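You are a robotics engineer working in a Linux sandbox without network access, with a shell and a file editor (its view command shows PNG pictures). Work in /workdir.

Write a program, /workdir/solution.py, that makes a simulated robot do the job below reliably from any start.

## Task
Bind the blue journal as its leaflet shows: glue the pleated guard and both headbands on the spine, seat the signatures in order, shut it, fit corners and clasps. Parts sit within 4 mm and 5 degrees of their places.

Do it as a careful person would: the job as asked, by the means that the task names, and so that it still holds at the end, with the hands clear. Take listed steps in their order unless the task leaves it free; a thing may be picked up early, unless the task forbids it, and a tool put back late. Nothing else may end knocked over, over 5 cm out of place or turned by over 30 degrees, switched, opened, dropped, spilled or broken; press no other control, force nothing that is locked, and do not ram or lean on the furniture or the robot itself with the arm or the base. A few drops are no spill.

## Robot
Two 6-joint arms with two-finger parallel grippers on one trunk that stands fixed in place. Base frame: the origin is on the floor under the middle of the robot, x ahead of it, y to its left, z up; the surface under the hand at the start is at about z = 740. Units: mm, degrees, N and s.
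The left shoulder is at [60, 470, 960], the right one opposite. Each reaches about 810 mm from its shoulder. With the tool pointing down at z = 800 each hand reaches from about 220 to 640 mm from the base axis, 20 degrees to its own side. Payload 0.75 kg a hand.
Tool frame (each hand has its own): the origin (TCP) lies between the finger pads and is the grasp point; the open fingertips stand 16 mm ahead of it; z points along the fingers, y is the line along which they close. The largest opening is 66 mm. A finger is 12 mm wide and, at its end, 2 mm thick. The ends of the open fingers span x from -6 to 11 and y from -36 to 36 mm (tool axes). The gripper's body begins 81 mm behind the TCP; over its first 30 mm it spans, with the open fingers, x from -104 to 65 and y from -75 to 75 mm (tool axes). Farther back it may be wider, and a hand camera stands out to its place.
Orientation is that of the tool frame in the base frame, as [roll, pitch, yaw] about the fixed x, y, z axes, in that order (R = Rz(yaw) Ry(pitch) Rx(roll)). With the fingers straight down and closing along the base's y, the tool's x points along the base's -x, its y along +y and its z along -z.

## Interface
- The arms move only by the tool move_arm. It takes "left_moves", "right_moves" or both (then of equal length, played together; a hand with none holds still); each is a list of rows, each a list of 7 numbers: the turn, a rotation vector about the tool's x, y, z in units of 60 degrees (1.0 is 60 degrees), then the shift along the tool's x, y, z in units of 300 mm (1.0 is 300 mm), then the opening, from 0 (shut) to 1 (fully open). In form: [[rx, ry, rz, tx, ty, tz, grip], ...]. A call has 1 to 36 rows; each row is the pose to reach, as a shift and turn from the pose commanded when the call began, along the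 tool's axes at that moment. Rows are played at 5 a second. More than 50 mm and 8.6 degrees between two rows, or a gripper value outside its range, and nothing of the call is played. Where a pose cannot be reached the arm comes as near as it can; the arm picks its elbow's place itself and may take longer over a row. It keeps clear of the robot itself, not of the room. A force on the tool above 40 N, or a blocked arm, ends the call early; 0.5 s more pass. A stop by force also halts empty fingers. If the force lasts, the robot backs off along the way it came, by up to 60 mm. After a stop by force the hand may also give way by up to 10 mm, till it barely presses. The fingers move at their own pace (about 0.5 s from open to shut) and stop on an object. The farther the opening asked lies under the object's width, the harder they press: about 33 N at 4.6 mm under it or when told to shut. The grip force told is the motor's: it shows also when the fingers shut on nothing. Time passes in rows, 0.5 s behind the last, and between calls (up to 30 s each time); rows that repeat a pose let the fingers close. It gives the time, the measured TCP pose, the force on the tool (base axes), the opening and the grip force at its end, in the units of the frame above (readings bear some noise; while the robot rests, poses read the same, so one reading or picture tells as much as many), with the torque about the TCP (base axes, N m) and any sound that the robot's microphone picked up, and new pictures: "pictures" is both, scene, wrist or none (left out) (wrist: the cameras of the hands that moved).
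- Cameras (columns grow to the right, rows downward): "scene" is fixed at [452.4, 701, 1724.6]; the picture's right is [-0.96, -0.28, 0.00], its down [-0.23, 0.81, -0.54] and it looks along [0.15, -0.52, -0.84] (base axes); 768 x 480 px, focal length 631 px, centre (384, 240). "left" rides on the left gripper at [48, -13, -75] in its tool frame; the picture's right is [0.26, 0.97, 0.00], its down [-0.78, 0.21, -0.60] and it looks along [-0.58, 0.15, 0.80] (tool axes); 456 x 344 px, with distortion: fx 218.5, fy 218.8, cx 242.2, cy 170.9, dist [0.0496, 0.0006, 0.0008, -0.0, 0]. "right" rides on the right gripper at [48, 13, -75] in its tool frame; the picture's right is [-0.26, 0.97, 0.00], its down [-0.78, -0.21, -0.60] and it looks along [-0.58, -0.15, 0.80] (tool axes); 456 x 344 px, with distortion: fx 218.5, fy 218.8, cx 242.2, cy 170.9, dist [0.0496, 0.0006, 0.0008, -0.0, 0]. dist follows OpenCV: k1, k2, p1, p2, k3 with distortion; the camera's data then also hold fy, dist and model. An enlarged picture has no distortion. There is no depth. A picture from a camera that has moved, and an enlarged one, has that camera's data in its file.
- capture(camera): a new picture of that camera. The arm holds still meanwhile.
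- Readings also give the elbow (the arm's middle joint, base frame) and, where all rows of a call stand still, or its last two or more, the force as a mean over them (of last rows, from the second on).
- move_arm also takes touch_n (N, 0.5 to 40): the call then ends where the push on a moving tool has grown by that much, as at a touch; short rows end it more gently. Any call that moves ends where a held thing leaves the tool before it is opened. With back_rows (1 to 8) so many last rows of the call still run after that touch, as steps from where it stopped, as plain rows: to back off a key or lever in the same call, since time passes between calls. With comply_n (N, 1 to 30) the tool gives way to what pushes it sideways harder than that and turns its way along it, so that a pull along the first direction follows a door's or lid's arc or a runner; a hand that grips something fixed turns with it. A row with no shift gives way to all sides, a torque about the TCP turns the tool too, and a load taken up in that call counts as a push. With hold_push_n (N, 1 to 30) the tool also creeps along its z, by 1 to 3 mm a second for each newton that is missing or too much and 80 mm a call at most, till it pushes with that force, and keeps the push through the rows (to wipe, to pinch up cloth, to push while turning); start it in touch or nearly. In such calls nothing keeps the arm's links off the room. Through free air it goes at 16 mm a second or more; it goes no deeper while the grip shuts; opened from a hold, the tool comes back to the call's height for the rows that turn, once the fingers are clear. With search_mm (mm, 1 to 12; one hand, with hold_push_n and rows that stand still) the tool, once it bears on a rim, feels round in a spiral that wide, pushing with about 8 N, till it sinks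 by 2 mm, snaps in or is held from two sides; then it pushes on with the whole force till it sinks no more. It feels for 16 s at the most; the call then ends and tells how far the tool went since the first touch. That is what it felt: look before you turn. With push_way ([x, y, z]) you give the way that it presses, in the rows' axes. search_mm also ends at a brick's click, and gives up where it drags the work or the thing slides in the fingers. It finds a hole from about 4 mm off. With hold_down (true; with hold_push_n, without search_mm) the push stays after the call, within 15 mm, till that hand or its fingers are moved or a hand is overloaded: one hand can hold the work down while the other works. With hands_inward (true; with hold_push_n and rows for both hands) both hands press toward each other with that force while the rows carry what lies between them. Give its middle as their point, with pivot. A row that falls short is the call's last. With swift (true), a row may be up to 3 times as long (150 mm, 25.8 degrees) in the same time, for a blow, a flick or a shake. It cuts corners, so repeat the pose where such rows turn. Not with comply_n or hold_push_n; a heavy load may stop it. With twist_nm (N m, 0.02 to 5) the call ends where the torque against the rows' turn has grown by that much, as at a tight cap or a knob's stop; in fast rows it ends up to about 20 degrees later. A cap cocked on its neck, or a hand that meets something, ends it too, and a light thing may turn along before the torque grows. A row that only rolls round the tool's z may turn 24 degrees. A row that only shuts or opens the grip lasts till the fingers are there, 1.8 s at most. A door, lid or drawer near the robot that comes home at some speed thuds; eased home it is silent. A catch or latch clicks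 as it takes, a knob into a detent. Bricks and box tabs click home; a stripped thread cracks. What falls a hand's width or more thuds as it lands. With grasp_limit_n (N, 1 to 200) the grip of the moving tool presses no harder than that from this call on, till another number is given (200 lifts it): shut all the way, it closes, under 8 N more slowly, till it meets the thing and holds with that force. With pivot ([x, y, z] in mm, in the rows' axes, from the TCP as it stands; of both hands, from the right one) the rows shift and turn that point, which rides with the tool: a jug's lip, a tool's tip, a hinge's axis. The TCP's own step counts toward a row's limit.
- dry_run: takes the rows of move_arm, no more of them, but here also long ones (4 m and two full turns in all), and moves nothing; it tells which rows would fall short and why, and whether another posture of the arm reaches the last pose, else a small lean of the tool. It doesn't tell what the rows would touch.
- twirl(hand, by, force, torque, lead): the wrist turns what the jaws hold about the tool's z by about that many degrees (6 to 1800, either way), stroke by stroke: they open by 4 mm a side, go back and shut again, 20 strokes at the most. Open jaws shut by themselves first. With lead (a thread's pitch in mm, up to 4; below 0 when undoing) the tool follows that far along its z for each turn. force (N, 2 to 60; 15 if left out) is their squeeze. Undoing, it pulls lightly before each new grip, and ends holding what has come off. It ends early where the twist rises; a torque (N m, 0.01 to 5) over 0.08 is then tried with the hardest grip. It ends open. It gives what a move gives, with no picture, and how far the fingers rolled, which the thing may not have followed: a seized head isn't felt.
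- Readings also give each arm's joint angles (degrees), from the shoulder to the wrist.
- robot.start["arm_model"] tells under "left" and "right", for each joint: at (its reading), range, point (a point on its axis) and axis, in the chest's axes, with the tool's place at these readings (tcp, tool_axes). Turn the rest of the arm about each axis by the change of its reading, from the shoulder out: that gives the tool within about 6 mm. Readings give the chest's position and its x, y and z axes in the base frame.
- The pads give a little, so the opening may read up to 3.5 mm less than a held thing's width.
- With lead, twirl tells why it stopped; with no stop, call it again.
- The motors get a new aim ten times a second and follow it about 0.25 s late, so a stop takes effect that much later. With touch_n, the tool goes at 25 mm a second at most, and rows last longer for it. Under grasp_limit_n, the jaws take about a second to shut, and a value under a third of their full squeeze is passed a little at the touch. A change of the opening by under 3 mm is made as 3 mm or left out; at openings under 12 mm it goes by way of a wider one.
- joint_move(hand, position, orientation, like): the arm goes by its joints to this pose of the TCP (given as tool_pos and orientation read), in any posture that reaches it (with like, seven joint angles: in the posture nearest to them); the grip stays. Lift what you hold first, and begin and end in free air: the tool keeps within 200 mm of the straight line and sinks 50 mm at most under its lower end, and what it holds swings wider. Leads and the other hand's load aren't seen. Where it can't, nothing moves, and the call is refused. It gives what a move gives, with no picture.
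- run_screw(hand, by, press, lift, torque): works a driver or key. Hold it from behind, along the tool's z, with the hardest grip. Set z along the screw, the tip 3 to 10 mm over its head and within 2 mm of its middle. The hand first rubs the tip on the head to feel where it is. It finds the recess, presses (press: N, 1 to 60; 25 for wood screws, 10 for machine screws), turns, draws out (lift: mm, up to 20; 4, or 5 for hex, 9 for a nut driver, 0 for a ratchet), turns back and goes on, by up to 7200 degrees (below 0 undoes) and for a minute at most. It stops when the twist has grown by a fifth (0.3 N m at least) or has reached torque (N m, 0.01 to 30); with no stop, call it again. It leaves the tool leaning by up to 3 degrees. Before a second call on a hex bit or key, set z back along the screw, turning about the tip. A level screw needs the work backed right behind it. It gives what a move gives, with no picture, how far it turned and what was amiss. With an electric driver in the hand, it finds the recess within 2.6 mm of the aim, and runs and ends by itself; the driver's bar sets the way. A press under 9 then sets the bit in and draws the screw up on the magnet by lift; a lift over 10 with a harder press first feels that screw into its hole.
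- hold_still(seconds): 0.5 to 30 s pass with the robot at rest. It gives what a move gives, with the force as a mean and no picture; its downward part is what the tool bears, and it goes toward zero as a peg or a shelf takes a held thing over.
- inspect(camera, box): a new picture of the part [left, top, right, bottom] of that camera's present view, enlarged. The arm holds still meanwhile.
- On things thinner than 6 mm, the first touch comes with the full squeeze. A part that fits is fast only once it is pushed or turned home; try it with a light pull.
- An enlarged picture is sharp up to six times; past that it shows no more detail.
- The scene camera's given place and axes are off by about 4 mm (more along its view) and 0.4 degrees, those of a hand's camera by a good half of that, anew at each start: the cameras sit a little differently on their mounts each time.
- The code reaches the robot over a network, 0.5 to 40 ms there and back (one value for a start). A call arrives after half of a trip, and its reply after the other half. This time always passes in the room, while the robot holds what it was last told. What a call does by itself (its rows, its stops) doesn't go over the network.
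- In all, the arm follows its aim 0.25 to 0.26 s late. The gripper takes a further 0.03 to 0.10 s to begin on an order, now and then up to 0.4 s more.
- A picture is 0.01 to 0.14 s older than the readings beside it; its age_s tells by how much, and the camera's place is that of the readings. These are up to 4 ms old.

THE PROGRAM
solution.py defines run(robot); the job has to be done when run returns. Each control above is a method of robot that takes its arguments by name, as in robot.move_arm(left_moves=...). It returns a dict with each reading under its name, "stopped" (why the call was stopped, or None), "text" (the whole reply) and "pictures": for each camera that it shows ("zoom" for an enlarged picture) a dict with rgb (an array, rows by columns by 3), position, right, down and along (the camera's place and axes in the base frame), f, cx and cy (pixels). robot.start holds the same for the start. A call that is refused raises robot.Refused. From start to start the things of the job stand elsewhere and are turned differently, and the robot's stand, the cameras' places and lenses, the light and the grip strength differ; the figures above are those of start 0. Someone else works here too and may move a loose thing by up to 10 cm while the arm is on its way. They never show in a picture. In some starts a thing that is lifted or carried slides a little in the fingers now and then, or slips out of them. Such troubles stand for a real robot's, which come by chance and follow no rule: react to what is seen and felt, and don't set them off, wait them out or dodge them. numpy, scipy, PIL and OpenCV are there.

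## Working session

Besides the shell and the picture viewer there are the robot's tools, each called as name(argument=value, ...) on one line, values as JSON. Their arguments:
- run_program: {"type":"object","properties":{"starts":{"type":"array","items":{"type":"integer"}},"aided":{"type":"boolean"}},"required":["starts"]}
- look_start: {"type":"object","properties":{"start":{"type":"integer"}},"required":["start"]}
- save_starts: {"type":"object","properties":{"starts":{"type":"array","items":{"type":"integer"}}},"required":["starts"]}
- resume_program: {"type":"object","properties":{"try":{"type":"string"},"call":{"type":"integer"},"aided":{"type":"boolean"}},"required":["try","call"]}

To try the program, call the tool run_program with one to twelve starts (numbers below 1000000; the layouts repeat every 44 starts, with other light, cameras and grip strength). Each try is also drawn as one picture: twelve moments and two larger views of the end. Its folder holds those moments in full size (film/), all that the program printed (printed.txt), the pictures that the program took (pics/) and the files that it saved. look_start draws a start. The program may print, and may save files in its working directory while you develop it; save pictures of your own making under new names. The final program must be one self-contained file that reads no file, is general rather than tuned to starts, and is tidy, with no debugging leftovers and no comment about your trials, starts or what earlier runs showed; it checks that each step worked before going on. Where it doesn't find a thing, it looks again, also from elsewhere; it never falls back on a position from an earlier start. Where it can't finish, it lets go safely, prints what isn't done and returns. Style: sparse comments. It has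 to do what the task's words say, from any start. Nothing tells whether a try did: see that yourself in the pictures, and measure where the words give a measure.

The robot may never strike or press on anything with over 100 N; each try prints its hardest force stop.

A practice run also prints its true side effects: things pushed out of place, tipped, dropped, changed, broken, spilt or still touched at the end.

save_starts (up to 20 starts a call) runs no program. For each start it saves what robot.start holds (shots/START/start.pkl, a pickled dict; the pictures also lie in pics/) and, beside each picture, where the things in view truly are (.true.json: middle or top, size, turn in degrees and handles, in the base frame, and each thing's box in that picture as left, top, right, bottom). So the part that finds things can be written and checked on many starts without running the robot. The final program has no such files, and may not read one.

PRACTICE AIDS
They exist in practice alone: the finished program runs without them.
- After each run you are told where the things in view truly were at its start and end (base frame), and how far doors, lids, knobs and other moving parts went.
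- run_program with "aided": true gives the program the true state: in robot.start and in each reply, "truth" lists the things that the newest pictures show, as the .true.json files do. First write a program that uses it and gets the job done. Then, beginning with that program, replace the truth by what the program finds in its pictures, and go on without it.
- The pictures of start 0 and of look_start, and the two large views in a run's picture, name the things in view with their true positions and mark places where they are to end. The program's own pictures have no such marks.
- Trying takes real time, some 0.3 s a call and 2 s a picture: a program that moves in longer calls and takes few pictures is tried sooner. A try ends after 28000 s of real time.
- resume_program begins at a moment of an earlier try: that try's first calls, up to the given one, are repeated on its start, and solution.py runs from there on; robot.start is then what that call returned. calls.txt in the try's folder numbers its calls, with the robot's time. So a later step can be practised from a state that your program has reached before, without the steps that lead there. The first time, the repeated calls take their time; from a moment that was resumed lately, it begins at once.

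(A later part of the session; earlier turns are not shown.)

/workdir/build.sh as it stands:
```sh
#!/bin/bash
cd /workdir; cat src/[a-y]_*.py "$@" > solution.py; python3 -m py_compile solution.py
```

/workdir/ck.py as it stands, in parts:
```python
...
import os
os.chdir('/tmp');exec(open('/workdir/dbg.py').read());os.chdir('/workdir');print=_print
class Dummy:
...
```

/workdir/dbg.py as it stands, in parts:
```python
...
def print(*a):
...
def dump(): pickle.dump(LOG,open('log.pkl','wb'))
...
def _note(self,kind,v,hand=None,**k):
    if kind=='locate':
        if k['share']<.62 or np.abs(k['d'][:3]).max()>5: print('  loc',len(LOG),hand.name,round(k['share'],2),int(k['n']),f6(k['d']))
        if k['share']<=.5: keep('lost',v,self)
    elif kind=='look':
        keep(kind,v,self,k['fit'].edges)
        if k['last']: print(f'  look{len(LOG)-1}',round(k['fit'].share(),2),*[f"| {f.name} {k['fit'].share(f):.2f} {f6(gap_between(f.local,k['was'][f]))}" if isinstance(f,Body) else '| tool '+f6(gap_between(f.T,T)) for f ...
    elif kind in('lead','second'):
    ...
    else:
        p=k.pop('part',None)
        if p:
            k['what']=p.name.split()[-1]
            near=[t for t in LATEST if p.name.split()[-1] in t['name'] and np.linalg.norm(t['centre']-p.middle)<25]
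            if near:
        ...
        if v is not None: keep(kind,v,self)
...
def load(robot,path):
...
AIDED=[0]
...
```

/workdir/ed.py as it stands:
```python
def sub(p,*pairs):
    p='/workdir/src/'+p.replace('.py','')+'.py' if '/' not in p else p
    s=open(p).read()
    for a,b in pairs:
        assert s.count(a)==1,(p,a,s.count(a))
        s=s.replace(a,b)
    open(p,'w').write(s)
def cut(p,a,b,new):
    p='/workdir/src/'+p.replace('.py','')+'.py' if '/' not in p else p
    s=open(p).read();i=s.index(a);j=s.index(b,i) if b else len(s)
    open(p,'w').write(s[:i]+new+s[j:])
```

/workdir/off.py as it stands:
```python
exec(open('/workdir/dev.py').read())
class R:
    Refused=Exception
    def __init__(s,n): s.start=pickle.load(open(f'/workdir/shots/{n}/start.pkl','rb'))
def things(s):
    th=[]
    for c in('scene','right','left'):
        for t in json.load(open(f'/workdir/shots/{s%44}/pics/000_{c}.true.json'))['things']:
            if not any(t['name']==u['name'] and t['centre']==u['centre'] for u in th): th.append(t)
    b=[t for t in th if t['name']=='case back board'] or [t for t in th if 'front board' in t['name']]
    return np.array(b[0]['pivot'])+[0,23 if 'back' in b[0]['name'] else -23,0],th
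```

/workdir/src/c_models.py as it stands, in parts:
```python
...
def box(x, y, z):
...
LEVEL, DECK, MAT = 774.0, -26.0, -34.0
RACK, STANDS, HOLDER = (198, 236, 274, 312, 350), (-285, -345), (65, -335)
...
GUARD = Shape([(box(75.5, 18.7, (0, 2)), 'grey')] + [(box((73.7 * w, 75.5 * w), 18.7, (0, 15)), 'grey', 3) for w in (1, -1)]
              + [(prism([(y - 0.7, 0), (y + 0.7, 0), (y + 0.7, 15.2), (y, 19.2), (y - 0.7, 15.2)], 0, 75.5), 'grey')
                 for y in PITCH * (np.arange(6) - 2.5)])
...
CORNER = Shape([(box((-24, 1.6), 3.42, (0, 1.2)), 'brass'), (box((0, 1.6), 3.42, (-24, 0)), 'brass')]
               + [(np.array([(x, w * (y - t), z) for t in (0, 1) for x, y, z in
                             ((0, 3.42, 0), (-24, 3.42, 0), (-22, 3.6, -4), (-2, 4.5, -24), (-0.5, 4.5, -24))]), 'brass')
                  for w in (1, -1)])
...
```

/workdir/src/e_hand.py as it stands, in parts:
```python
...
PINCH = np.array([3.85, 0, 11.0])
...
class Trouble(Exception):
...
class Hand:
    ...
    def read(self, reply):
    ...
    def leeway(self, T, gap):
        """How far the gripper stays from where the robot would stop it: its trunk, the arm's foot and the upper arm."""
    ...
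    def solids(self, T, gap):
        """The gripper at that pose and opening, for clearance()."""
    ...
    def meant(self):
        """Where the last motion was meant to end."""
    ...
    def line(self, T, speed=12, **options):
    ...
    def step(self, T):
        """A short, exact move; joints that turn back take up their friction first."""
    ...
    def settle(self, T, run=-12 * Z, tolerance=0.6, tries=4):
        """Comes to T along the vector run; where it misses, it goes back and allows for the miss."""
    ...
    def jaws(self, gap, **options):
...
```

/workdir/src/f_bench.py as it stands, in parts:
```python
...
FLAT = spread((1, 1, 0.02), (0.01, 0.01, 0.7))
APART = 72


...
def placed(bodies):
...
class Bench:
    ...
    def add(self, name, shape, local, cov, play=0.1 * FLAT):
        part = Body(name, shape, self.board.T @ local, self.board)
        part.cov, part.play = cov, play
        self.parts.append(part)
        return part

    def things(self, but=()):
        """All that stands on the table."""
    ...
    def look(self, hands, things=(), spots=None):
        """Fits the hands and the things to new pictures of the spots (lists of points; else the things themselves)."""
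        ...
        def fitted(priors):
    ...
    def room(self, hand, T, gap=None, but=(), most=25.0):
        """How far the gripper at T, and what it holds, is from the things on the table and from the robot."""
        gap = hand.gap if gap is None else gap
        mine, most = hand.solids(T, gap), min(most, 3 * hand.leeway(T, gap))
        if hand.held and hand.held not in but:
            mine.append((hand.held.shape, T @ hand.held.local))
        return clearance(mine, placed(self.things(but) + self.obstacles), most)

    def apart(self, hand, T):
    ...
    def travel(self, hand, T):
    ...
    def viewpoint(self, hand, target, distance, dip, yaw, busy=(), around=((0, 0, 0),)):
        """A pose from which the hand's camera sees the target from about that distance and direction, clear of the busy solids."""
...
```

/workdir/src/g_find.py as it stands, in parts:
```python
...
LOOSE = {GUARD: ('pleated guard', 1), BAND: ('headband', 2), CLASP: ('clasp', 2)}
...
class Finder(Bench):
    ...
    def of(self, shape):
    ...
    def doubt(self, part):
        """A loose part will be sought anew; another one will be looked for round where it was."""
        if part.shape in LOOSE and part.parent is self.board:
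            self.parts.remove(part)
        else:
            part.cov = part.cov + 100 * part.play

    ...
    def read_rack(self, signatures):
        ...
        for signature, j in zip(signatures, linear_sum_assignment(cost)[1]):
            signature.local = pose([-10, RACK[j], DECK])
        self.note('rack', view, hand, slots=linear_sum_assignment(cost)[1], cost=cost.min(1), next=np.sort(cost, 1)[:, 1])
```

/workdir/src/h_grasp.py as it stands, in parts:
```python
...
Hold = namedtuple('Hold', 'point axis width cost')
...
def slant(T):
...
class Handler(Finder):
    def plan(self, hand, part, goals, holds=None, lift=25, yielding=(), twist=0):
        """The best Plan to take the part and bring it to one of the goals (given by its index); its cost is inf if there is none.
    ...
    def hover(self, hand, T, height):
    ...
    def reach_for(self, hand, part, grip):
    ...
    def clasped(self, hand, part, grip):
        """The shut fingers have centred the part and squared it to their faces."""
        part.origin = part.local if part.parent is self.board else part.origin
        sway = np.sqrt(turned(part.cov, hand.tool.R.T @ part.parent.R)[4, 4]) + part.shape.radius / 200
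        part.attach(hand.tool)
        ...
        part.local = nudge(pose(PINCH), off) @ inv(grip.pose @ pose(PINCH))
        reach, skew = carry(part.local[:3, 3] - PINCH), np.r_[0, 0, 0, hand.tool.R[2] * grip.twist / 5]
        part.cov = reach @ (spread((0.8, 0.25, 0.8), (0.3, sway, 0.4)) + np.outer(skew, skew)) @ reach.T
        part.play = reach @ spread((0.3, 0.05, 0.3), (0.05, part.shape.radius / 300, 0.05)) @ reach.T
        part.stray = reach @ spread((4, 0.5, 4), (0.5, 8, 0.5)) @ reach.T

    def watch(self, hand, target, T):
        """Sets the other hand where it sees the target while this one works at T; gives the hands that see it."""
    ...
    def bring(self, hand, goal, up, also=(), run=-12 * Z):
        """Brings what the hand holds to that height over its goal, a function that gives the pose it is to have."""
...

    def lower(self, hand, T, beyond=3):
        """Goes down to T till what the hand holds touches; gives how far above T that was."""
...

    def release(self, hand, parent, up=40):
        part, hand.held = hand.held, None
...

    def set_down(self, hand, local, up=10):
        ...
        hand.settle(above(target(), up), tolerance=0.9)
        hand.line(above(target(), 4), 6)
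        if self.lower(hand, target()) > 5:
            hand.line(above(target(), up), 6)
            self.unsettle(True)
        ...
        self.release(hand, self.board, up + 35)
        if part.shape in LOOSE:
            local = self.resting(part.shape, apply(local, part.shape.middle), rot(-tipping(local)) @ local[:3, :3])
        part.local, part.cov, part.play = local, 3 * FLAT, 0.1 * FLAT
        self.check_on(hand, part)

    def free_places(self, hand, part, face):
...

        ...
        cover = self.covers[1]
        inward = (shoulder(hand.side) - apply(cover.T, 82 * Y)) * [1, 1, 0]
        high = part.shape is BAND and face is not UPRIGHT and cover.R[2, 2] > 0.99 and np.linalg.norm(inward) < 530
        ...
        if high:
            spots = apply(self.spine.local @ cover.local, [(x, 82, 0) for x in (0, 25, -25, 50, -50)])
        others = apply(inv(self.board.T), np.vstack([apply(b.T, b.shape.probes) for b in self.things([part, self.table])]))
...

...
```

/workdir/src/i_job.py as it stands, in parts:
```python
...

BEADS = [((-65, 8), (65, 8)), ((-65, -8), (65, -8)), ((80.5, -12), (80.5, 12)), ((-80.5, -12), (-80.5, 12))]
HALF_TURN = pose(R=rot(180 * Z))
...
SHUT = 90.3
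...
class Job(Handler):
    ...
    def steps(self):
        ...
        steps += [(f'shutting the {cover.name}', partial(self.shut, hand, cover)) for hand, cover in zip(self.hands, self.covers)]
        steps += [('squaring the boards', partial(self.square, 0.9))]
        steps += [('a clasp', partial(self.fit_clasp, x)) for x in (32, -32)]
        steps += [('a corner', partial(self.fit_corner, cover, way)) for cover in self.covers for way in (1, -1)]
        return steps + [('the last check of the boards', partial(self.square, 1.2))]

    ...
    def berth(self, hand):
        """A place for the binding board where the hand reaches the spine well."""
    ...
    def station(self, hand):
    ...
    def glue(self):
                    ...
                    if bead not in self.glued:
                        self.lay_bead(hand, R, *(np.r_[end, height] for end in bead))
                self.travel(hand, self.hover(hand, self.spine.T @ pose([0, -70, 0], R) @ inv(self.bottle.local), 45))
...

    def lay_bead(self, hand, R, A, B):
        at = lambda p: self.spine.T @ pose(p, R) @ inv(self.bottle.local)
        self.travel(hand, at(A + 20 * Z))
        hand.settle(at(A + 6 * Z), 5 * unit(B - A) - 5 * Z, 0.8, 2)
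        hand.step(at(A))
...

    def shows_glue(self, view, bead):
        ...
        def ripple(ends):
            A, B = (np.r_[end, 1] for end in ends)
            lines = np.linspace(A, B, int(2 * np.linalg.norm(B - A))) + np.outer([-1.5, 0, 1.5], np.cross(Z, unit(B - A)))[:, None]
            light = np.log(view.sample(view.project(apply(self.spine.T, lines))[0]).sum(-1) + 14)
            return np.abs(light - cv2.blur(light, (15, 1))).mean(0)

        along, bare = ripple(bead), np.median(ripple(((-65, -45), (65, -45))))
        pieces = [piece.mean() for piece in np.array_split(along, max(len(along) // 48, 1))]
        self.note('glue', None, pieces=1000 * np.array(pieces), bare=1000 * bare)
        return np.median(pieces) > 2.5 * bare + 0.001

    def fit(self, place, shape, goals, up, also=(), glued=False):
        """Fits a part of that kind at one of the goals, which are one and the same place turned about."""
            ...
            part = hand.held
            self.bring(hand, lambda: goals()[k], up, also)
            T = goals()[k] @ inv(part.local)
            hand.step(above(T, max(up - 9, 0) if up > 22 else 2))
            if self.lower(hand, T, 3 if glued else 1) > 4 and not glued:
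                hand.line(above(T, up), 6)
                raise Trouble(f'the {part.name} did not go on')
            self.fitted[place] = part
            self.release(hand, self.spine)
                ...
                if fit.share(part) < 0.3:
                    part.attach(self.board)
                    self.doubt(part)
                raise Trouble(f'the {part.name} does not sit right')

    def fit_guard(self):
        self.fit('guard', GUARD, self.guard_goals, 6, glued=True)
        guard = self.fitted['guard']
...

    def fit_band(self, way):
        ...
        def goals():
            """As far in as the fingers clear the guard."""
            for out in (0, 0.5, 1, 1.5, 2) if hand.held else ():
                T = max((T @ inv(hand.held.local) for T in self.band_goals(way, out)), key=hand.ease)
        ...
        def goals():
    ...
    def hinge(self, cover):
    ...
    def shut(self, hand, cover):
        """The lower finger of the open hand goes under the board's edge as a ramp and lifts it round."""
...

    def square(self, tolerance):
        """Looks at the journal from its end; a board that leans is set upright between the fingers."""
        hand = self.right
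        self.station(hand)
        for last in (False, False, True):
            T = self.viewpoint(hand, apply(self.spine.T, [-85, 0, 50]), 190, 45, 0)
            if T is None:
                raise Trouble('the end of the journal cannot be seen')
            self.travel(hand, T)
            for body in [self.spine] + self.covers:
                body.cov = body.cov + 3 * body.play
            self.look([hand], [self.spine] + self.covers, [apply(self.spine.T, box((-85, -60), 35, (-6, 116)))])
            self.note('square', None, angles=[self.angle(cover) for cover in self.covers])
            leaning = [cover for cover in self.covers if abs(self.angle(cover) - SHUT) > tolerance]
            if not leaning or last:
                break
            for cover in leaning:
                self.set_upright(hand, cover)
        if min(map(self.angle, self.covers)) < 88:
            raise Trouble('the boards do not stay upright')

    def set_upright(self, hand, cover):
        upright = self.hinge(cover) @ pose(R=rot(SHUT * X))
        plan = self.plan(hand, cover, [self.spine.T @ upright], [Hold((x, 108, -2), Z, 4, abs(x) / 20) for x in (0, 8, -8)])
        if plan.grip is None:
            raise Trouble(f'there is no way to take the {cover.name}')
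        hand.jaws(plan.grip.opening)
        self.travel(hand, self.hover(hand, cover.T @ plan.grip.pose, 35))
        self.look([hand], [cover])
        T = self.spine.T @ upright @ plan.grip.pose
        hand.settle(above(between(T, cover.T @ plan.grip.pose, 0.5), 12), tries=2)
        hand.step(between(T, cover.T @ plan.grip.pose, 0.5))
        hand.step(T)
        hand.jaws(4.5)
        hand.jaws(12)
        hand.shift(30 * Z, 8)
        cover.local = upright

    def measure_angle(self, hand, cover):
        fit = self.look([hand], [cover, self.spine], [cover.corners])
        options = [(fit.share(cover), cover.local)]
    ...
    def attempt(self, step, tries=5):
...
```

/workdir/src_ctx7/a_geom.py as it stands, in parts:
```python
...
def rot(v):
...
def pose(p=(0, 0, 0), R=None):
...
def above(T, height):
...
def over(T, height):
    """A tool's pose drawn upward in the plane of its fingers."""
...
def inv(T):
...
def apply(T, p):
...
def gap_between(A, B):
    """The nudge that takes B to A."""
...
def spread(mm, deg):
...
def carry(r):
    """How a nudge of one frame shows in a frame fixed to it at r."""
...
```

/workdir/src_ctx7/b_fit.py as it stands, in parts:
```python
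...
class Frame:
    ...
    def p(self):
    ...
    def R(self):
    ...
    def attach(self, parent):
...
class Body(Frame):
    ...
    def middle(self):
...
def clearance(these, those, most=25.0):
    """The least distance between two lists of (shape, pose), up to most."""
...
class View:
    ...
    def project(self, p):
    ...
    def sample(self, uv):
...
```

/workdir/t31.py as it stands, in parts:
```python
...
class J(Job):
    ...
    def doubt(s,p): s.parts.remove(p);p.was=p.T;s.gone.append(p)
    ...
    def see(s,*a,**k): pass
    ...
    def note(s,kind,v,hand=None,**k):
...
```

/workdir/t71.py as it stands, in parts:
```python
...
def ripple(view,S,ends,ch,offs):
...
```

View /workdir/v/m.png

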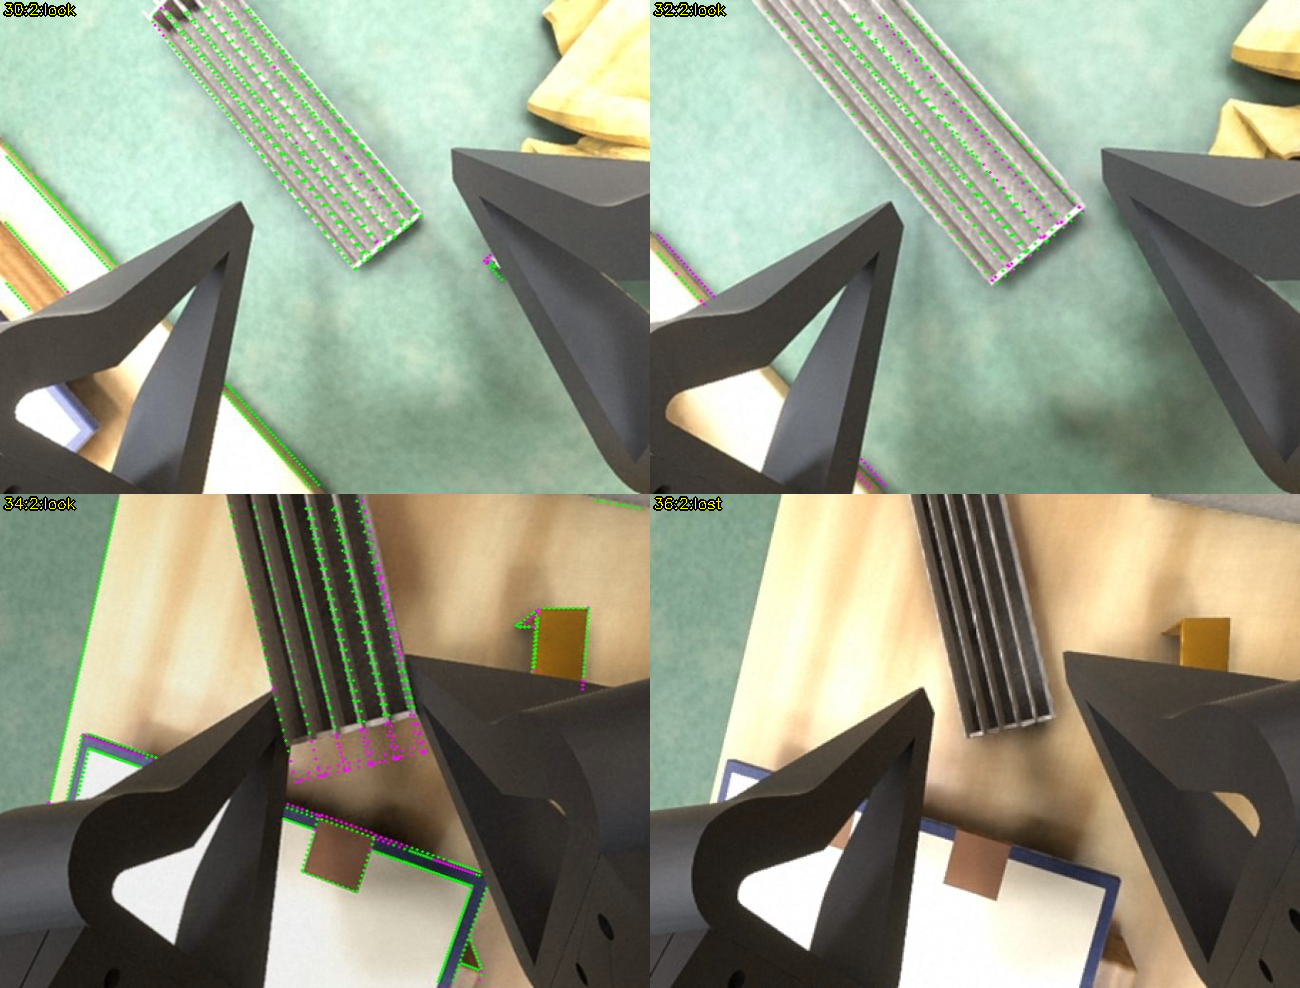

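```bash
cd /workdir && cp -r src src_ctx8 && cat > e3.py <<'E'
from ed import *
sub('f_bench',
("""        mine, most = hand.solids(T, gap), min(most, 3 * hand.leeway(T, gap))
        if hand.held and hand.held not in but:
            mine.append((hand.held.shape, T @ hand.held.local))
        return clearance(mine, placed(self.things(but) + self.obstacles), most)
""","""        *mine, palm = hand.solids(T, gap)
        most, others = min(most, 3 * hand.leeway(T, gap)), placed(self.things(but) + self.obstacles)
        if hand.held and hand.held not in but:
            mine.append((hand.held.shape, T @ hand.held.local))
        return clearance(mine, others, clearance([palm], others, most + PALM_ROOM) - PALM_ROOM)
"""),
("APART = 72\n","APART, PALM_ROOM = 72, 5\n"),
("        part.cov, part.play = cov, play\n","        part.cov, part.play, part.origin = cov, play, local\n"))
sub('g_find',
("""        if part.shape in LOOSE and part.parent is self.board:
            self.parts.remove(part)
""","""        if part.shape in LOOSE:
            self.parts.remove(part)
"""),
("            signature.local = pose([-10, RACK[j], DECK])\n","            signature.local = signature.origin = pose([-10, RACK[j], DECK])\n"))
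sub('h_grasp',
("        part.origin = part.local if part.parent is self.board else part.origin\n",
 "        if part.shape in LOOSE and part.parent is self.board:\n            part.origin = part.local\n"),
("""        reach, skew = carry(part.local[:3, 3] - PINCH), np.r_[0, 0, 0, hand.tool.R[2] * grip.twist / 5]
        part.cov = reach @ (spread((0.8, 0.25, 0.8), (0.3, sway, 0.4)) + np.outer(skew, skew)) @ reach.T
""","""        reach, up = carry(part.local[:3, 3] - PINCH), hand.tool.R[2]
        swung = grip.twist * np.array([np.r_[0, 0, 0, up / 5], np.r_[np.cross(up, Y) / 3, 0, 0, 0]])
        part.cov = reach @ (spread((0.8, 0.25, 0.8), (0.3, sway, 0.4)) + swung.T @ swung) @ reach.T
"""),
("""        hand.line(above(target(), 4), 6)
        if self.lower(hand, target()) > 5:
""","""        if self.lower(hand, target(), 2) > 5:
"""),
("apply(cover.T, 82 * Y)","apply(cover.T, 74 * Y)"),("[(x, 82, 0) for","[(x, 74, 0) for"))
cut('h_grasp',"    def lower(self","    def release(",'''    def lower(self, hand, T, beyond, astray=np.inf):
        """Goes down past T in short steps, unless it is held up or drifts aside in the air; gives how far above T it ends."""
        up = hand.meant[2, 3] - T[2, 3]
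        for height in np.linspace(up, -beyond, int((up + beyond) / 3) + 2)[1:]:
            hand.step(above(T, height))
            miss = hand.tool.p - T[:3, 3]
            self.note('down', None, miss=np.r_[height, miss - height * Z])
            if miss[2] > height + 4 or (miss[2] > 2 and np.hypot(*miss[:2]) > astray):
                break
        self.note('lower', None, hand, part=hand.held, miss=gap_between(hand.tool.T, T))
        return miss[2]

''')
sub('i_job',
("((80.5, -12), (80.5, 12)), ((-80.5, -12), (-80.5, 12))]","((-79.5, -12), (-79.5, 12)), ((79.5, 12), (79.5, -12))]"),
("self.lay_bead(hand, R, *(np.r_","self.lay_bead(eyes, R, *(np.r_"),
("""    def lay_bead(self, hand, R, A, B):
        at = lambda p: self.spine.T @ pose(p, R) @ inv(self.bottle.local)
        self.travel(hand, at(A + 20 * Z))
""","""    def lay_bead(self, eyes, R, A, B):
        hand, at = eyes[0], lambda p: self.spine.T @ pose(p, R) @ inv(self.bottle.local)
        self.travel(hand, at(A + 16 * Z))
        if A[0] == B[0]:
            self.see(eyes, self.bottle, [self.spine], [apply(self.spine.T, A + box(30, 30, (0, 50)))])
"""),
("np.outer([-1.5, 0, 1.5], np.cross","np.outer([-2, 0, 2], np.cross"),
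("""            light = np.log(view.sample(view.project(apply(self.spine.T, lines))[0]).sum(-1) + 14)
            return np.abs(light - cv2.blur(light, (15, 1))).mean(0)

        along, bare = ripple(bead), np.median(ripple(((-65, -45), (65, -45))))
        pieces = [piece.mean() for piece in np.array_split(along, max(len(along) // 48, 1))]
        self.note('glue', None, pieces=1000 * np.array(pieces), bare=1000 * bare)
        return np.median(pieces) > 2.5 * bare + 0.001
""","""            blue = np.log(view.sample(view.project(apply(self.spine.T, lines))[0])[..., 2] + 14)
            pieces = np.array_split(np.abs(blue - cv2.blur(blue, (15, 1))), max(blue.shape[1] // 48, 1), 1)
            return np.median([piece.mean(1).max() for piece in pieces])

        self.note('glue', None, bead=1000 * ripple(bead), bare=1000 * ripple(((-65, -45), (65, -45))))
        return ripple(bead) > 2 * ripple(((-65, -45), (65, -45))) + 0.003
"""),
("""            self.bring(hand, lambda: goals()[k], up, also)
            T = goals()[k] @ inv(part.local)
            hand.step(above(T, max(up - 9, 0) if up > 22 else 2))
            if self.lower(hand, T, 3 if glued else 1) > 4 and not glued:
                hand.line(above(T, up), 6)
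                raise Trouble(f'the {part.name} did not go on')
""","""            for astray in (1.3, 1.6, 2, 3) if glued else (np.inf,) * 3:
                self.bring(hand, lambda: goals()[k], up, also)
                T = goals()[k] @ inv(part.local)
                if self.lower(hand, T, 3 if glued else 1, astray) <= (2 if glued else 4):
                    break
                hand.line(above(T, up + 6), 5)
            else:
                raise Trouble(f'the {part.name} did not go on')
"""),
("                    part.attach(self.board)\n                    self.doubt(part)\n","                    part.attach(self.board)\n                    self.doubt(part)\n"),
("self.fit('guard', GUARD, self.guard_goals, 6, glued=True)","self.fit('guard', GUARD, self.guard_goals, 8, glued=True)"),
("for out in (0, 0.5, 1, 1.5, 2) if hand.held","for out in (0.5, 1, 1.5, 2) if hand.held"),
("[('squaring the boards', partial(self.square, 0.9))]","[('squaring the boards', partial(self.square, 0.7))]"),
("[('the last check of the boards', partial(self.square, 1.2))]","[('the last squaring of the boards', partial(self.square, 0))]"))
cut('i_job',"    def square(self","    def measure_angle(",'''    def square(self, tolerance):
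        """Boards that lean by more than that are pressed upright between the fingers."""
        self.station(self.right)
        for limit in (tolerance, 1.2, 2):
            for hand, cover, angle in zip(self.hands, self.covers, self.sight_boards()):
                if angle < 87.8 and ('clasp', 32) not in self.fitted:
                    self.shut(hand, cover)
            if all(abs(self.angle(cover) - SHUT) < limit for cover in self.covers):
                return
            self.press_boards(self.right)
        raise Trouble('the boards do not stay upright')

    def sight_boards(self):
        """Their angles, seen from the end of the journal."""
        T = self.viewpoint(self.right, apply(self.spine.T, [-85, 0, 50]), 190, 45, 0)
        if T is None:
            raise Trouble('the end of the journal cannot be seen')
        self.travel(self.right, T)
        for body in [self.spine] + self.covers:
            body.cov = body.cov + 3 * body.play
        self.look([self.right], [self.spine] + self.covers, [apply(self.spine.T, box((-85, -60), 35, (-6, 116)))])
        self.note('square', None, angles=[self.angle(cover) for cover in self.covers])
        return [self.angle(cover) for cover in self.covers]

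    def press_boards(self, hand):
        grip = self.plan(hand, self.spine, [self.spine.T], [Hold((0, 0, 107), Y, 54, 0)], yielding=self.covers).grip
        if grip is None:
            raise Trouble('there is no way to take the boards')
        at = lambda up: over(self.spine.T @ grip.pose, up)
        hand.jaws(66)
        eyes = self.watch(hand, at(0)[:3, 3], at(0))
        self.travel(hand, self.hover(hand, at(0), 30))
        hand.settle(at(16), (at(0) - at(12))[:3, 3], tries=1)
        self.look(eyes, [self.spine] + self.covers, [at(0)[:3, 3] + box(45, 45, 25)])
        hand.settle(at(16), (at(0) - at(12))[:3, 3])
        for up in (12, 8, 4, 0):
            hand.step(at(up))
        hand.jaws(52.6)
        self.note('pressed', None, miss=gap_between(hand.tool.T, at(0)), gap=hand.gap)
        hand.jaws(66)
        hand.line(self.hover(hand, at(0), 35), 6)
        for cover in self.covers:
            cover.local = self.hinge(cover) @ pose(R=rot(SHUT * X))

''')
E
python3 e3.py && grep -n "origin\|def clearance" -A0 src/a_geom.py src/b_fit.py; sed -n '/^def clearance/,/^def /p' src/b_fit.py; grep -n "def over" -A3 src/*.py; cat t31.py | head -40
```

```text
src/a_geom.py:53:    """T shifted by d[:3] (mm) and turned about its own origin by d[3:] (degrees), both in base axes."""
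--
src/a_geom.py:76:    """How points at r from an origin move with a nudge."""
--
src/b_fit.py:123:        self.origin = None
--
src/b_fit.py:134:def clearance(these, those, most=25.0):
def clearance(these, those, most=25.0):
    """The least distance between two lists of (shape, pose), up to most."""
    for a, A in these:
        back = inv(A)
        for b, B in those:
            D = back @ B
            centre = apply(D, b.middle)
            if np.linalg.norm(np.maximum(a.low - centre, centre - a.high).clip(0)) < b.radius + most:
                most = b.distance(apply(inv(D), a.probes), most)
                most = a.distance(apply(D, b.probes), most) if b is not TABLE else most
            if most < -1:
                return most
    return most


class View:
    """A picture without distortion, taken from a camera frame."""

    def __init__(self, picture, camera):
        self.camera, self.f = camera, picture['f']
        self.centre = np.array([picture['cx'], picture['cy']]) - 0.5
        self.rgb = np.ascontiguousarray(picture['rgb'])
        self.size = np.array(self.rgb.shape[1::-1])
        self.smooth = cv2.GaussianBlur(self.rgb.astype(np.float32), (0, 0), 0.8)
        self.maps, self.blinds = {}, []

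    def project(self, p):
        v = apply(inv(self.camera.T), p)
        return self.centre + self.f * v[..., :2] / np.maximum(v[..., 2:], 1e-3), v[..., 2]

    def rays(self, uv):
        xy = (np.asarray(uv, float) - self.centre) / self.f
        return unit(np.concatenate([xy, np.ones_like(xy[..., :1])], -1)) @ self.camera.R.T

    def on_plane(self, uv, z):
        d = self.rays(uv)
        return self.camera.p + d * (z - self.camera.p[2]) / d[..., 2:]

    def inside(self, uv, margin=0):
        return ((uv >= margin) & (uv <= self.size - 1 - margin)).all(-1)

    def sample(self, uv):
        uv = uv.astype(np.float32)
        return cv2.remap(self.smooth, uv[..., 0], uv[..., 1], cv2.INTER_LINEAR, borderMode=cv2.BORDER_REPLICATE)

    def cast(self, bodies, uv):
        rays, n = self.rays(uv), len(uv)
        depth, normal, stuff, owner = np.full(n, np.inf), np.zeros((n, 3)), np.full(n, -1), np.full(n, -1)
        for i, body in enumerate(bodies):
            T = body.T
            d, m, s = body.shape.cast(apply(inv(T), self.camera.p), rays @ T[:3, :3])
            hit = d < depth
            depth[hit], normal[hit], stuff[hit], owner[hit] = d[hit], m[hit] @ T[:3, :3].T, s[hit], i
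        return depth, normal, stuff, owner

    def motion(self, p, body, frame):
        """How the picture of a body's points moves with a nudge of the frame."""
        sign = float(body.rides(frame)) - float(self.camera.rides(frame))
        if not sign:
            return np.zeros((len(p), 2, 6))
        R = self.camera.R
        v = (p - self.camera.p) @ R
        flow = (R.T[:2] - v[:, :2, None] / v[:, 2:, None] * R[:, 2]) * (self.f / v[:, 2, None, None])
        return sign * flow @ lever(p - frame.p)

    def response(self, direction, change, blur):
        """A half-size map of how near each pixel is to an edge of that direction and change of tone."""
        if 'slope' not in self.maps:
            small = tone(cv2.resize(self.smooth, tuple(self.size // 2), interpolation=cv2.INTER_AREA))
            self.maps['slope'] = [cv2.Scharr(small, -1, a, 1 - a, scale=1 / 16) for a in (1, 0)]
        key = (direction, change)
        if key not in self.maps:
            gx, gy = self.maps['slope']
            c, s = np.float32(np.cos(direction * np.pi / 8)), np.float32(np.sin(direction * np.pi / 8))
            self.maps[key] = edge_score(c * gx + s * gy, c * gy - s * gx, unit(np.float32(change)) * 0.9)
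        if key + (blur,) not in self.maps:
            wide = cv2.dilate(self.maps[key], np.ones((2 * (blur // 2) + 1,) * 2, np.uint8))
            self.maps[key + (blur,)] = cv2.GaussianBlur(wide, (0, 0), 0.4 + blur / 2)
        return self.maps[key + (blur,)]


def edge_score(across, along, change):
src/a_geom.py:35:def over(T, height):
src/a_geom.py-36-    """A tool's pose drawn upward in the plane of its fingers."""
src/a_geom.py-37-    return pose(height * unit(Z - T[2, 1] * T[:3, 1])) @ T
src/a_geom.py-38-
--
src/g_find.py:83:    def overlap(self, part):
src/g_find.py-84-        covered = self.covered(part)
src/g_find.py-85-        return (2 * (covered & self.patch).sum() + 10) / (covered.sum() + self.patch.sum() + 20)
src/g_find.py-86-
# offline plan feasibility on all shown layouts (no robot)
exec(open('/workdir/off.py').read())
class J(Job):
    def survey(s,shapes=LOOSE):
        for p in s.gone:
            if p.shape in shapes or 1:
                T=inv(s.board.T)@p.was;m=apply(T,p.shape.middle)
                R=rot(-tipping(T))@T[:3,:3]
                p.local=s.resting(p.shape,m,R);s.parts.append(p);s.out.append('refind')
        s.gone=[]
    def doubt(s,p): s.parts.remove(p);p.was=p.T;s.gone.append(p)
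    def drag(s,goal):
        rides=[p for p in s.parts if p.shape in LOOSE and p.corners[:,2].min()>LEVEL+DECK-1.5]
        s.unsettle();s.board.T=goal;s.out.append('drag')
        for p in rides: p.was=p.T
    def take(s,h,p,g,*a): s.cur=p;s.h=h
    def set_down(s,h,local,up=10): s.cur.local=s.resting(s.cur.shape,apply(local,s.cur.shape.middle),rot(-tipping(local))@local[:3,:3]);s.out.append(f"{h.name[0]}:{s.cur.name[:4]}({s.last:.0f}{s.tw and 'tw'}){'' if local[2,2]>.9 else 'side'}")
    def see(s,*a,**k): pass
    def place_for(s,h): return next(s.free_places(h,s.cur,UPRIGHT))
    def note(s,kind,v,hand=None,**k):
        if kind=='plan': s.last=k.get('cost',99);s.tw=k.get('twist','');s.plans.append((k['what'][:4],round(s.last,1)))
for n in map(int,sys.argv[1:]):
    c,th=things(n);b=J(R(n));b.gone=[];b.out=[];b.plans=[];b.board.T=b.table.T=pose(c);t0=time.time()
    for t in th:
        for key,sh in(('guard',GUARD),('headband',BAND),('clasp',CLASP)):
            if key in t['name']:
                R0=rot((t['yaw']+90)*Z)
                b.add(LOOSE[sh][0],sh,b.resting(sh,np.array(t['centre'])-c,R0@ON_SIDE if t.get('tilt',0)>60 else R0),FLAT)
    try:
        b.tidy();b.station(b.right);b.survey();b.need=lambda sh:b.survey();b.plans=[];b.lay_out();k=[p for p in b.plans]
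        b.plans=[];b.ready(CLASP,[b.spine.T@pose([32,0,112])@t for t in(np.eye(4),HALF_TURN)],2)
        k=k[-5:]+b.plans[-2:];b.plans=[];b.covers[0].local=b.hinge(b.covers[0])@pose(R=rot(90*X));b.ready(CORNER,[b.covers[0].T@pose([85,112,-2],rot(-90*X))],4);print(n,*b.out,'|',*[f'{a}{c}' for a,c in k+b.plans[-4:]],f'{time.time()-t0:.0f}s')
    except Trouble as e: print(n,*b.out,'FAIL',e,b.plans)
```

```bash
cd /workdir && cat > e4.py <<'E'
from ed import *
sub('g_find',("        if part.shape in LOOSE:\n            self.parts.remove(part)\n","        if part.shape in LOOSE and (part.parent is self.board or part.middle[2] < LEVEL + 60):\n            self.parts.remove(part)\n"))
sub('h_grasp',
('''"""Goes down past T in short steps, unless it is held up or drifts aside in the air; gives how far above T it ends."""''',
 '''"""Goes down to beyond T in short steps; False if it is held up, or drifts aside by that much while in the air."""'''),
("""            if miss[2] > height + 4 or (miss[2] > 2 and np.hypot(*miss[:2]) > astray):
                break
""","""            if miss[2] > 2 and np.hypot(*miss[:2]) > astray:
                return False
            if miss[2] > height + 4.5:
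                break
"""),
("        return miss[2]\n","        return miss[2] < 4\n"),
("        if self.lower(hand, target(), 2) > 5:\n","        if not self.lower(hand, target(), 2):\n"))
sub('i_job',("if self.lower(hand, T, 3 if glued else 1, astray) <= (2 if glued else 4):","if self.lower(hand, T, 3 if glued else 1, astray):"),
("for astray in (1.3, 1.6, 2, 3) if glued","for astray in (1.3, 1.6, 2, np.inf) if glued"))
E
python3 e4.py && sed -i "s/    elif kind=='look':/    elif kind=='down': DOWNS.append(k['miss'])\n    elif kind=='look':/; s/^LOG=\[\];/DOWNS=[];LOG=[];/" dbg.py && python3 - <<'E'
import re
s=open('/workdir/dbg.py').read()
s=s.replace("        p=k.pop('part',None)\n","        p=k.pop('part',None)\n        if DOWNS: print('  down',*['%.0f:%.1f,%.1f,%.1f'%tuple(d) for d in DOWNS]);DOWNS.clear()\n")
open('/workdir/dbg.py','w').write(s)
E
./build.sh dbg.py; export OMP_NUM_THREADS=1; (timeout 560 python3 t31.py 1 4 5 11 17 18 > o.txt 2>&1 &) ; timeout 560 python3 t31.py 20 21 28 31 16 9 > o1.txt 2>&1; sleep 5; cat o.txt o1.txt | cut -c1-250
```

```text
1 r:head(2) r:head(2) drag | plea3.0 head11.3 head11.3 head3.2 head4.5 clas3.8 clas3.8 corn9.8 corn9.8 corn14.3 corn11.2 9s
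4 r:clas(2) drag r:head(2) | head9.1 head3.2 head2.4 head3.2 head3.2 clas3.8 clas5.2 corn9.8 corn9.8 corn14.3 corn11.2 14s
5 l:plea(10) drag refind | plea2.6 head14.5 head9.2 head6.3 head3.1 clas3.2 clas3.2 corn8.1 corn8.5 corn8.5 corn10.3 21s
11 drag refind r:head(2) r:head(13) FAIL there is no way to take the part [('corn', np.float64(7.3)), ('corn', np.float64(11.4)), ('corn', np.float64(7.3)), ('corn', 99), ('corn', np.float64(7.3)), ('corn', np.float64(11.4)), ('corn', np.float64(7.3)
17 r:head(2) drag refind r:head(4) | head3.2 head18.8 head4.2 head3.2 head3.3 clas3.8 clas3.8 corn9.8 corn9.8 corn14.3 corn11.2 9s
18 r:head(11) drag refind r:head(30) FAIL there is no way to take the part [('corn', np.float64(7.3)), ('corn', np.float64(11.4)), ('corn', np.float64(7.3)), ('corn', 99), ('corn', np.float64(7.3)), ('corn', np.float64(11.4)), ('corn', np.float64(7.3
20 drag refind r:head(14)side r:head(9) | head3.2 head99 head9.2 head3.2 head3.2 clas3.8 clas3.8 corn9.8 corn9.8 corn14.3 corn11.2 20s
21 r:head(2) drag | plea2.6 head11.5 head9.6 head4.0 head5.6 clas3.2 clas3.2 corn8.1 corn8.5 corn8.5 corn10.3 9s
28 drag refind refind r:plea(16tw) r:head(8) FAIL there is no way to take the part [('corn', np.float64(7.3)), ('corn', np.float64(11.4)), ('corn', np.float64(7.3)), ('corn', 99), ('corn', np.float64(7.3)), ('corn', np.float64(11.4)), ('corn', np.flo
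31 r:head(3)side r:head(2) drag r:head(3) r:head(21) | head99 head3.2 head21.2 head3.2 head3.2 clas3.8 clas3.8 corn9.8 corn9.8 corn14.3 corn11.2 27s
16 drag refind refind r:head(22) r:head(15tw) FAIL there is no way to take the part [('corn', np.float64(7.3)), ('corn', np.float64(11.4)), ('corn', np.float64(7.3)), ('corn', 99), ('corn', np.float64(7.3)), ('corn', np.float64(11.4)), ('corn', np.fl
9 drag refind r:head(2) r:head(7)side r:head(9) | head4.0 head99 head9.1 head4.0 head3.1 clas3.2 clas3.2 corn8.1 corn8.5 corn8.5 corn10.3 26s
```

```bash
cd /workdir && cat > t73.py <<'E'
exec(open('/workdir/off.py').read())
n=11;c,th=things(n);b=Job(R(n));b.board.T=b.table.T=pose(c);b.board.T=b.berth(b.right);print(b.board.p)
for k in (0,1): b.covers[k].local=b.hinge(b.covers[k])@pose(R=rot(90*X))
h=b.right
import __main__
for PALM_ROOM in (0,2,3,5):
  for part in b.of(CORNER):
    out=[]
    for cover in b.covers:
      for way in (1,-1):
        g=cover.T@pose([85*way,112,-2],rot(-90*X)@rot(90*(1-way)*Z));p=b.plan(h,part,[g])
        if p.grip:
            T=part.T@p.grip.pose;near=min((clearance([h.solids(T,20)[2]],[(o.shape,o.T)],30),o.name) for o in b.things())
            out.append(f'{p.cost:.1f} s{slant(T):.0f} {near[1][:4]}{near[0]:.0f}')
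        else: out.append('-')
    print(PALM_ROOM,part.local[:2,3],out)
E
OMP_NUM_THREADS=1 python3 t73.py
```

```text
[437.   -55.91 774.  ]
0 [-140. -285.] ['7.3 s30 glue20', '3.6 s0 back30', '3.0 s10 back30', '4.7 s20 back30']
0 [ -50. -285.] ['10.8 s40 back30', '2.8 s5 glue10', '2.7 s5 glue10', '9.6 s15 back30']
0 [-140. -345.] ['7.3 s30 glue11', '3.8 s0 back30', '3.1 s10 back30', '4.7 s20 back30']
0 [ -50. -345.] ['12.1 s40 back30', '2.8 s5 glue7', '2.8 s5 glue7', '9.7 s10 back30']
2 [-140. -285.] ['7.3 s30 glue20', '3.6 s0 back30', '3.0 s10 back30', '4.7 s20 back30']
2 [ -50. -285.] ['11.4 s40 corn25', '2.8 s5 glue10', '2.7 s5 glue10', '9.6 s15 back30']
2 [-140. -345.] ['7.3 s30 glue11', '3.8 s0 back30', '3.1 s10 back30', '4.7 s20 back30']
2 [ -50. -345.] ['-', '2.8 s5 glue7', '2.8 s5 glue7', '9.7 s10 back30']
3 [-140. -285.] ['7.3 s30 glue20', '3.6 s0 back30', '3.0 s10 back30', '4.7 s20 back30']
3 [ -50. -285.] ['11.4 s40 corn25', '2.8 s5 glue10', '2.7 s5 glue10', '9.6 s15 back30']
3 [-140. -345.] ['7.3 s30 glue11', '3.8 s0 back30', '3.1 s10 back30', '4.7 s20 back30']
3 [ -50. -345.] ['-', '2.8 s5 glue7', '2.8 s5 glue7', '9.7 s10 back30']
5 [-140. -285.] ['7.3 s30 glue20', '3.6 s0 back30', '3.0 s10 back30', '4.7 s20 back30']
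5 [ -50. -285.] ['11.4 s40 corn25', '2.8 s5 glue10', '2.7 s5 glue10', '9.6 s15 back30']
5 [-140. -345.] ['7.3 s30 glue11', '3.8 s0 back30', '3.1 s10 back30', '4.7 s20 back30']
5 [ -50. -345.] ['-', '3.1 s0 glue17', '3.1 s0 glue17', '9.7 s10 back30']
```

```bash
cd /workdir && sed -i 's/rot(-90\*X))\],4);print/rot(-90*X))],1);print/' t31.py && cat > x.py <<'E'
FIRST[0]=4;LAST[0]=6
def run(robot):
    b=load(robot,'039_start5/ck_4_330.pkl');AIDED[0]=1
    try:
        for _ in range(30): b.left.read(b.robot.hold_still(seconds=30))
        for n,s in b.steps(): b.attempt(s)
        b.left.read(b.robot.hold_still(seconds=30))
        h=b.right
        for key in (('band',1),'guard'):
            part=b.fitted[key];plan=b.plan(h,part,[part.T]);b.reach_for(h,part,plan.grip);h.jaws(0,grasp_limit_n=200)
            def spy(tag): print('  SPY',tag,*[f"{t['name'].split()[-1]} {t.get('pivot',t['centre'])} T{t.get('tilt',t.get('now'))};" for t in b.robot.r.capture(camera='left')['truth']+b.robot.r.capture(camera='right')['truth'] if 'guard' in t['name'] or 'case' in t['name'] or 'band' in t['name']])
            spy('gripped');T=h.meant;h.line(above(T,12),3);spy('lifted');h.line(T,3);h.jaws(50);h.line(above(T,40),6)
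            b.look([h],[b.spine])
    finally: dump()
E
./build.sh dbg.py x.py
```

```text
(no output)
```

resume_program(try="039_start5", call=330, aided=true)

```text
start 5: the program ran to its end; ended at 1690 s after 265 calls; force stops 0; side effects: none; picture: runs/042_start5/film.png
truly, at the start (base frame, mm): pleated guard middle [294.0, 178.0, 757.0], turned -1.0 degrees; striped headband middle [445.0, -225.0, 756.0], turned 7.0 degrees; striped headband middle [571.0, -193.0, 756.0], turned 67.0 degrees; red tabbed signature middle [442.0, 389.0, 800.0], turned -90.0 degrees; yellow tabbed signature middle [442.0, 313.0, 800.0], turned -90.0 degrees; green tabbed signature middle [442.0, 465.0, 800.0], turned -90.0 degrees; blue tabbed signature middle [442.0, 351.0, 800.0], turned -90.0 degrees; purple tabbed signature middle [442.0, 427.0, 800.0], turned -90.0 degrees; brass corner middle [392.0, -170.0, 776.0], turned -90.0 degrees; brass corner middle [323.0, -170.0, 776.0], turned 90.0 degrees; brass corner middle [392.0, -230.0, 776.0], turned -90.0 degrees; brass corner middle [323.0, -230.0, 776.0], turned 90.0 degrees; brass clasp middle [357.0, -85.0, 760.0], turned -86.0 degrees; brass clasp middle [307.0, -85.0, 760.0], turned -95.0 degrees; case back board middle [452.0, 36.0, 772.0], turned to -0.0 degrees (shut 90.0, open 0.0); blue journal case middle [452.0, 115.0, 772.0], turned -90.0 degrees
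truly, at the end (base frame, mm): pleated guard middle [364.0, 15.0, 783.0], turned -90.0 degrees; striped headband middle [448.0, 12.0, 782.0], turned 90.0 degrees; striped headband middle [283.0, 13.0, 782.0], turned -90.0 degrees; red tabbed signature middle [353.0, 287.0, 800.0], turned -90.0 degrees; yellow tabbed signature middle [354.0, 211.0, 800.0], turned -90.0 degrees; green tabbed signature middle [353.0, 363.0, 800.0], turned -90.0 degrees; blue tabbed signature middle [354.0, 249.0, 800.0], turned -90.0 degrees; purple tabbed signature middle [353.0, 322.0, 800.0], turned -90.0 degrees; brass corner middle [306.0, -272.0, 776.0], turned -90.0 degrees; brass corner middle [237.0, -272.0, 776.0], turned 90.0 degrees; brass corner middle [306.0, -332.0, 776.0], turned -90.0 degrees; brass corner middle [237.0, -332.0, 776.0], turned 90.0 degrees; brass clasp middle [271.0, -187.0, 760.0], turned -86.0 degrees; brass clasp middle [221.0, -188.0, 760.0], turned -95.0 degrees; blue journal case middle [365.0, 13.0, 772.0], turned -90.0 degrees; binding board middle [345.0, 13.0, 767.0], turned -90.0 degrees
truly, parts that move: case back board turns from 90 (shut) to 0 (open) degrees: -0 at the start, -0 to -0 on the way, -0 at the end; case front board turns from 90 (shut) to 0 (open) degrees: -0 at the start, -0 to -0 on the way, 0 at the end
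```

```bash
cd /workdir && cut -c1-300 runs/042_start5/log.txt | grep -v 'lead\|look\|second' | tail -42
```

```text
== 4 the pleated guard call 360 clock 1404 cpu 1
  plan what=pleated guard n=302.00 cost=2.86 awk=1.93 slants=[5.1 5.0] at=[0.0 0.0 9.0] open=57.40
  take end=[0.1 0.7 1.1 -0.1 -0.1 0.2] gap=36.90 what=guard est=[356.7 -227.3 757.7][-0.1 0.0] true=[357.0 -216.0 758.0]y-150T0
  bring miss=[0.4 -0.4 -0.3 -0.2 0.1 -0.2] what=guard est=[364.9 2.5 791.9][0.1 -0.1] true=[365.0 13.0 794.0]y-90T1
  down 5:-0.1,-0.2,0.5 3:-0.2,-0.1,1.0 -0:-0.3,-0.0,0.0 -3:-0.2,0.1,1.6
  lower miss=[-0.2 0.1 -1.4 -0.0 -0.1 0.1] what=guard est=[365.0 2.1 782.2][-0.1 -0.1] true=[365.0 13.0 784.0]y-90T1
  fitted share=0.71 mm=0.60 degrees=0.65 what=guard est=[365.1 2.3 783.1][-0.4 -0.5] true=[365.0 13.0 783.0]y-90T0
== 5 a headband call 416 clock 1471 cpu 13
  plan what=headband n=636.00 cost=10.19 awk=2.05 slants=[19.9 20.0] at=[4.0 0.0 15.0] open=56.00
  plan what=headband n=552.00 cost=10.20 awk=2.31 slants=[20.0 20.0] at=[4.0 0.0 15.0] open=56.00
  take end=[-0.3 0.2 0.5 -0.0 -0.1 0.1] gap=34.80 what=headband est=[455.5 -208.6 756.1][-0.3 -0.0] true=[455.0 -197.0 756.0]y-150T0
  bring miss=[0.1 -0.2 -1.0 -0.1 -0.2 -0.1] what=headband est=[448.1 1.9 803.9][0.0 0.2] true=[448.0 13.0 804.0]y90T0
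  down 18:1.2,-0.7,0.6
  bring miss=[-0.2 -0.3 -1.0 0.1 0.3 0.1] what=headband est=[448.5 2.0 803.8][-0.2 -0.3] true=[447.0 14.0 804.0]y90T0
  down 18:1.0,-0.4,0.8 16:0.6,-0.1,0.6 13:0.6,-0.3,0.3 10:0.6,-0.0,0.3 8:0.6,-0.0,-0.1 5:0.5,0.1,0.6 2:0.8,0.1,0.3 -0:0.9,0.2,0.6 -3:1.1,0.2,2.4
  lower miss=[1.1 0.2 -0.6 0.1 -0.3 -0.0] what=headband est=[449.5 2.0 781.2][0.0 -0.3] true=[448.0 14.0 782.0]y90T0
  fitted share=0.61 mm=1.33 degrees=0.53 what=headband est=[449.3 1.8 781.2][-0.4 0.1] true=[448.0 14.0 782.0]y90T0
== 6 a headband call 491 clock 1544 cpu 24
  plan what=headband n=1106.00 cost=3.16 awk=1.66 slants=[10.0 10.0] at=[-2.0 0.0 10.0] open=56.00
  take end=[-0.2 0.2 -0.3 -0.0 0.2 0.3] gap=34.80 what=headband est=[485.3 -306.2 756.3][-0.1 0.0] true=[485.0 -294.0 756.0]y67T0
  bring miss=[0.4 -0.3 0.9 -0.1 0.1 0.2] what=headband est=[283.1 1.8 802.0][-0.0 -0.1] true=[282.0 13.0 802.0]y-90T0
  down 18:-0.1,0.4,0.7 16:0.1,0.3,1.1 13:-0.1,0.2,1.3 10:-0.1,-0.1,0.3 8:0.3,0.2,0.3 5:0.0,0.0,-0.3 2:0.2,0.3,0.7 -0:0.4,0.5,0.5 -3:0.6,0.5,2.8
  lower miss=[0.6 0.5 -0.2 0.1 -0.4 -0.3] what=headband est=[284.1 2.0 781.8][0.0 -0.4] true=[283.0 13.0 782.0]y-90T0
  fitted share=0.74 mm=0.78 degrees=0.44 what=headband est=[283.5 1.8 781.3][-0.4 0.2] true=[283.0 13.0 782.0]y-90T0
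  plan what=headband n=309.00 cost=10.21 awk=5.50 slants=[19.9 19.9] at=[4.0 0.0 15.0] open=56.00
  SPY gripped guard [365.0, 13.0, 783.0] T0; headband [448.0, 14.0, 782.0] T0; headband [283.0, 13.0, 782.0] T0; case [365.0, 13.0, 772.0] T0; guard [365.0, 13.0, 783.0] T0; headband [448.0, 14.0, 782.0] T0; headband [283.0, 13.0, 782.0] T0; case [365.0, 13.0, 772.0] T0;
  SPY lifted guard [365.0, 13.0, 783.0] T0; headband [447.0, 13.0, 790.0] T1; headband [283.0, 13.0, 782.0] T0; case [365.0, 13.0, 772.0] T0; guard [365.0, 13.0, 783.0] T0; headband [447.0, 13.0, 790.0] T1; headband [283.0, 13.0, 782.0] T0; case [365.0, 13.0, 772.0] T0;
  plan what=pleated guard n=152.00 cost=2.96 awk=2.83 slants=[5.1 5.1] at=[0.0 0.0 9.0] open=57.40
  SPY gripped guard [365.0, 13.0, 783.0] T0; headband [448.0, 12.0, 782.0] T0; headband [283.0, 13.0, 782.0] T0; case [365.0, 13.0, 772.0] T0; guard [365.0, 13.0, 783.0] T0; headband [448.0, 12.0, 782.0] T0; headband [283.0, 13.0, 782.0] T0; case [365.0, 13.0, 772.0] T0;
  SPY lifted guard [365.0, 14.0, 794.0] T0; headband [448.0, 12.0, 782.0] T0; headband [283.0, 13.0, 782.0] T0; case [365.0, 13.0, 772.0] T0; guard [365.0, 14.0, 794.0] T0; headband [448.0, 12.0, 782.0] T0; headband [283.0, 13.0, 782.0] T0; case [365.0, 13.0, 772.0] T0;
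```

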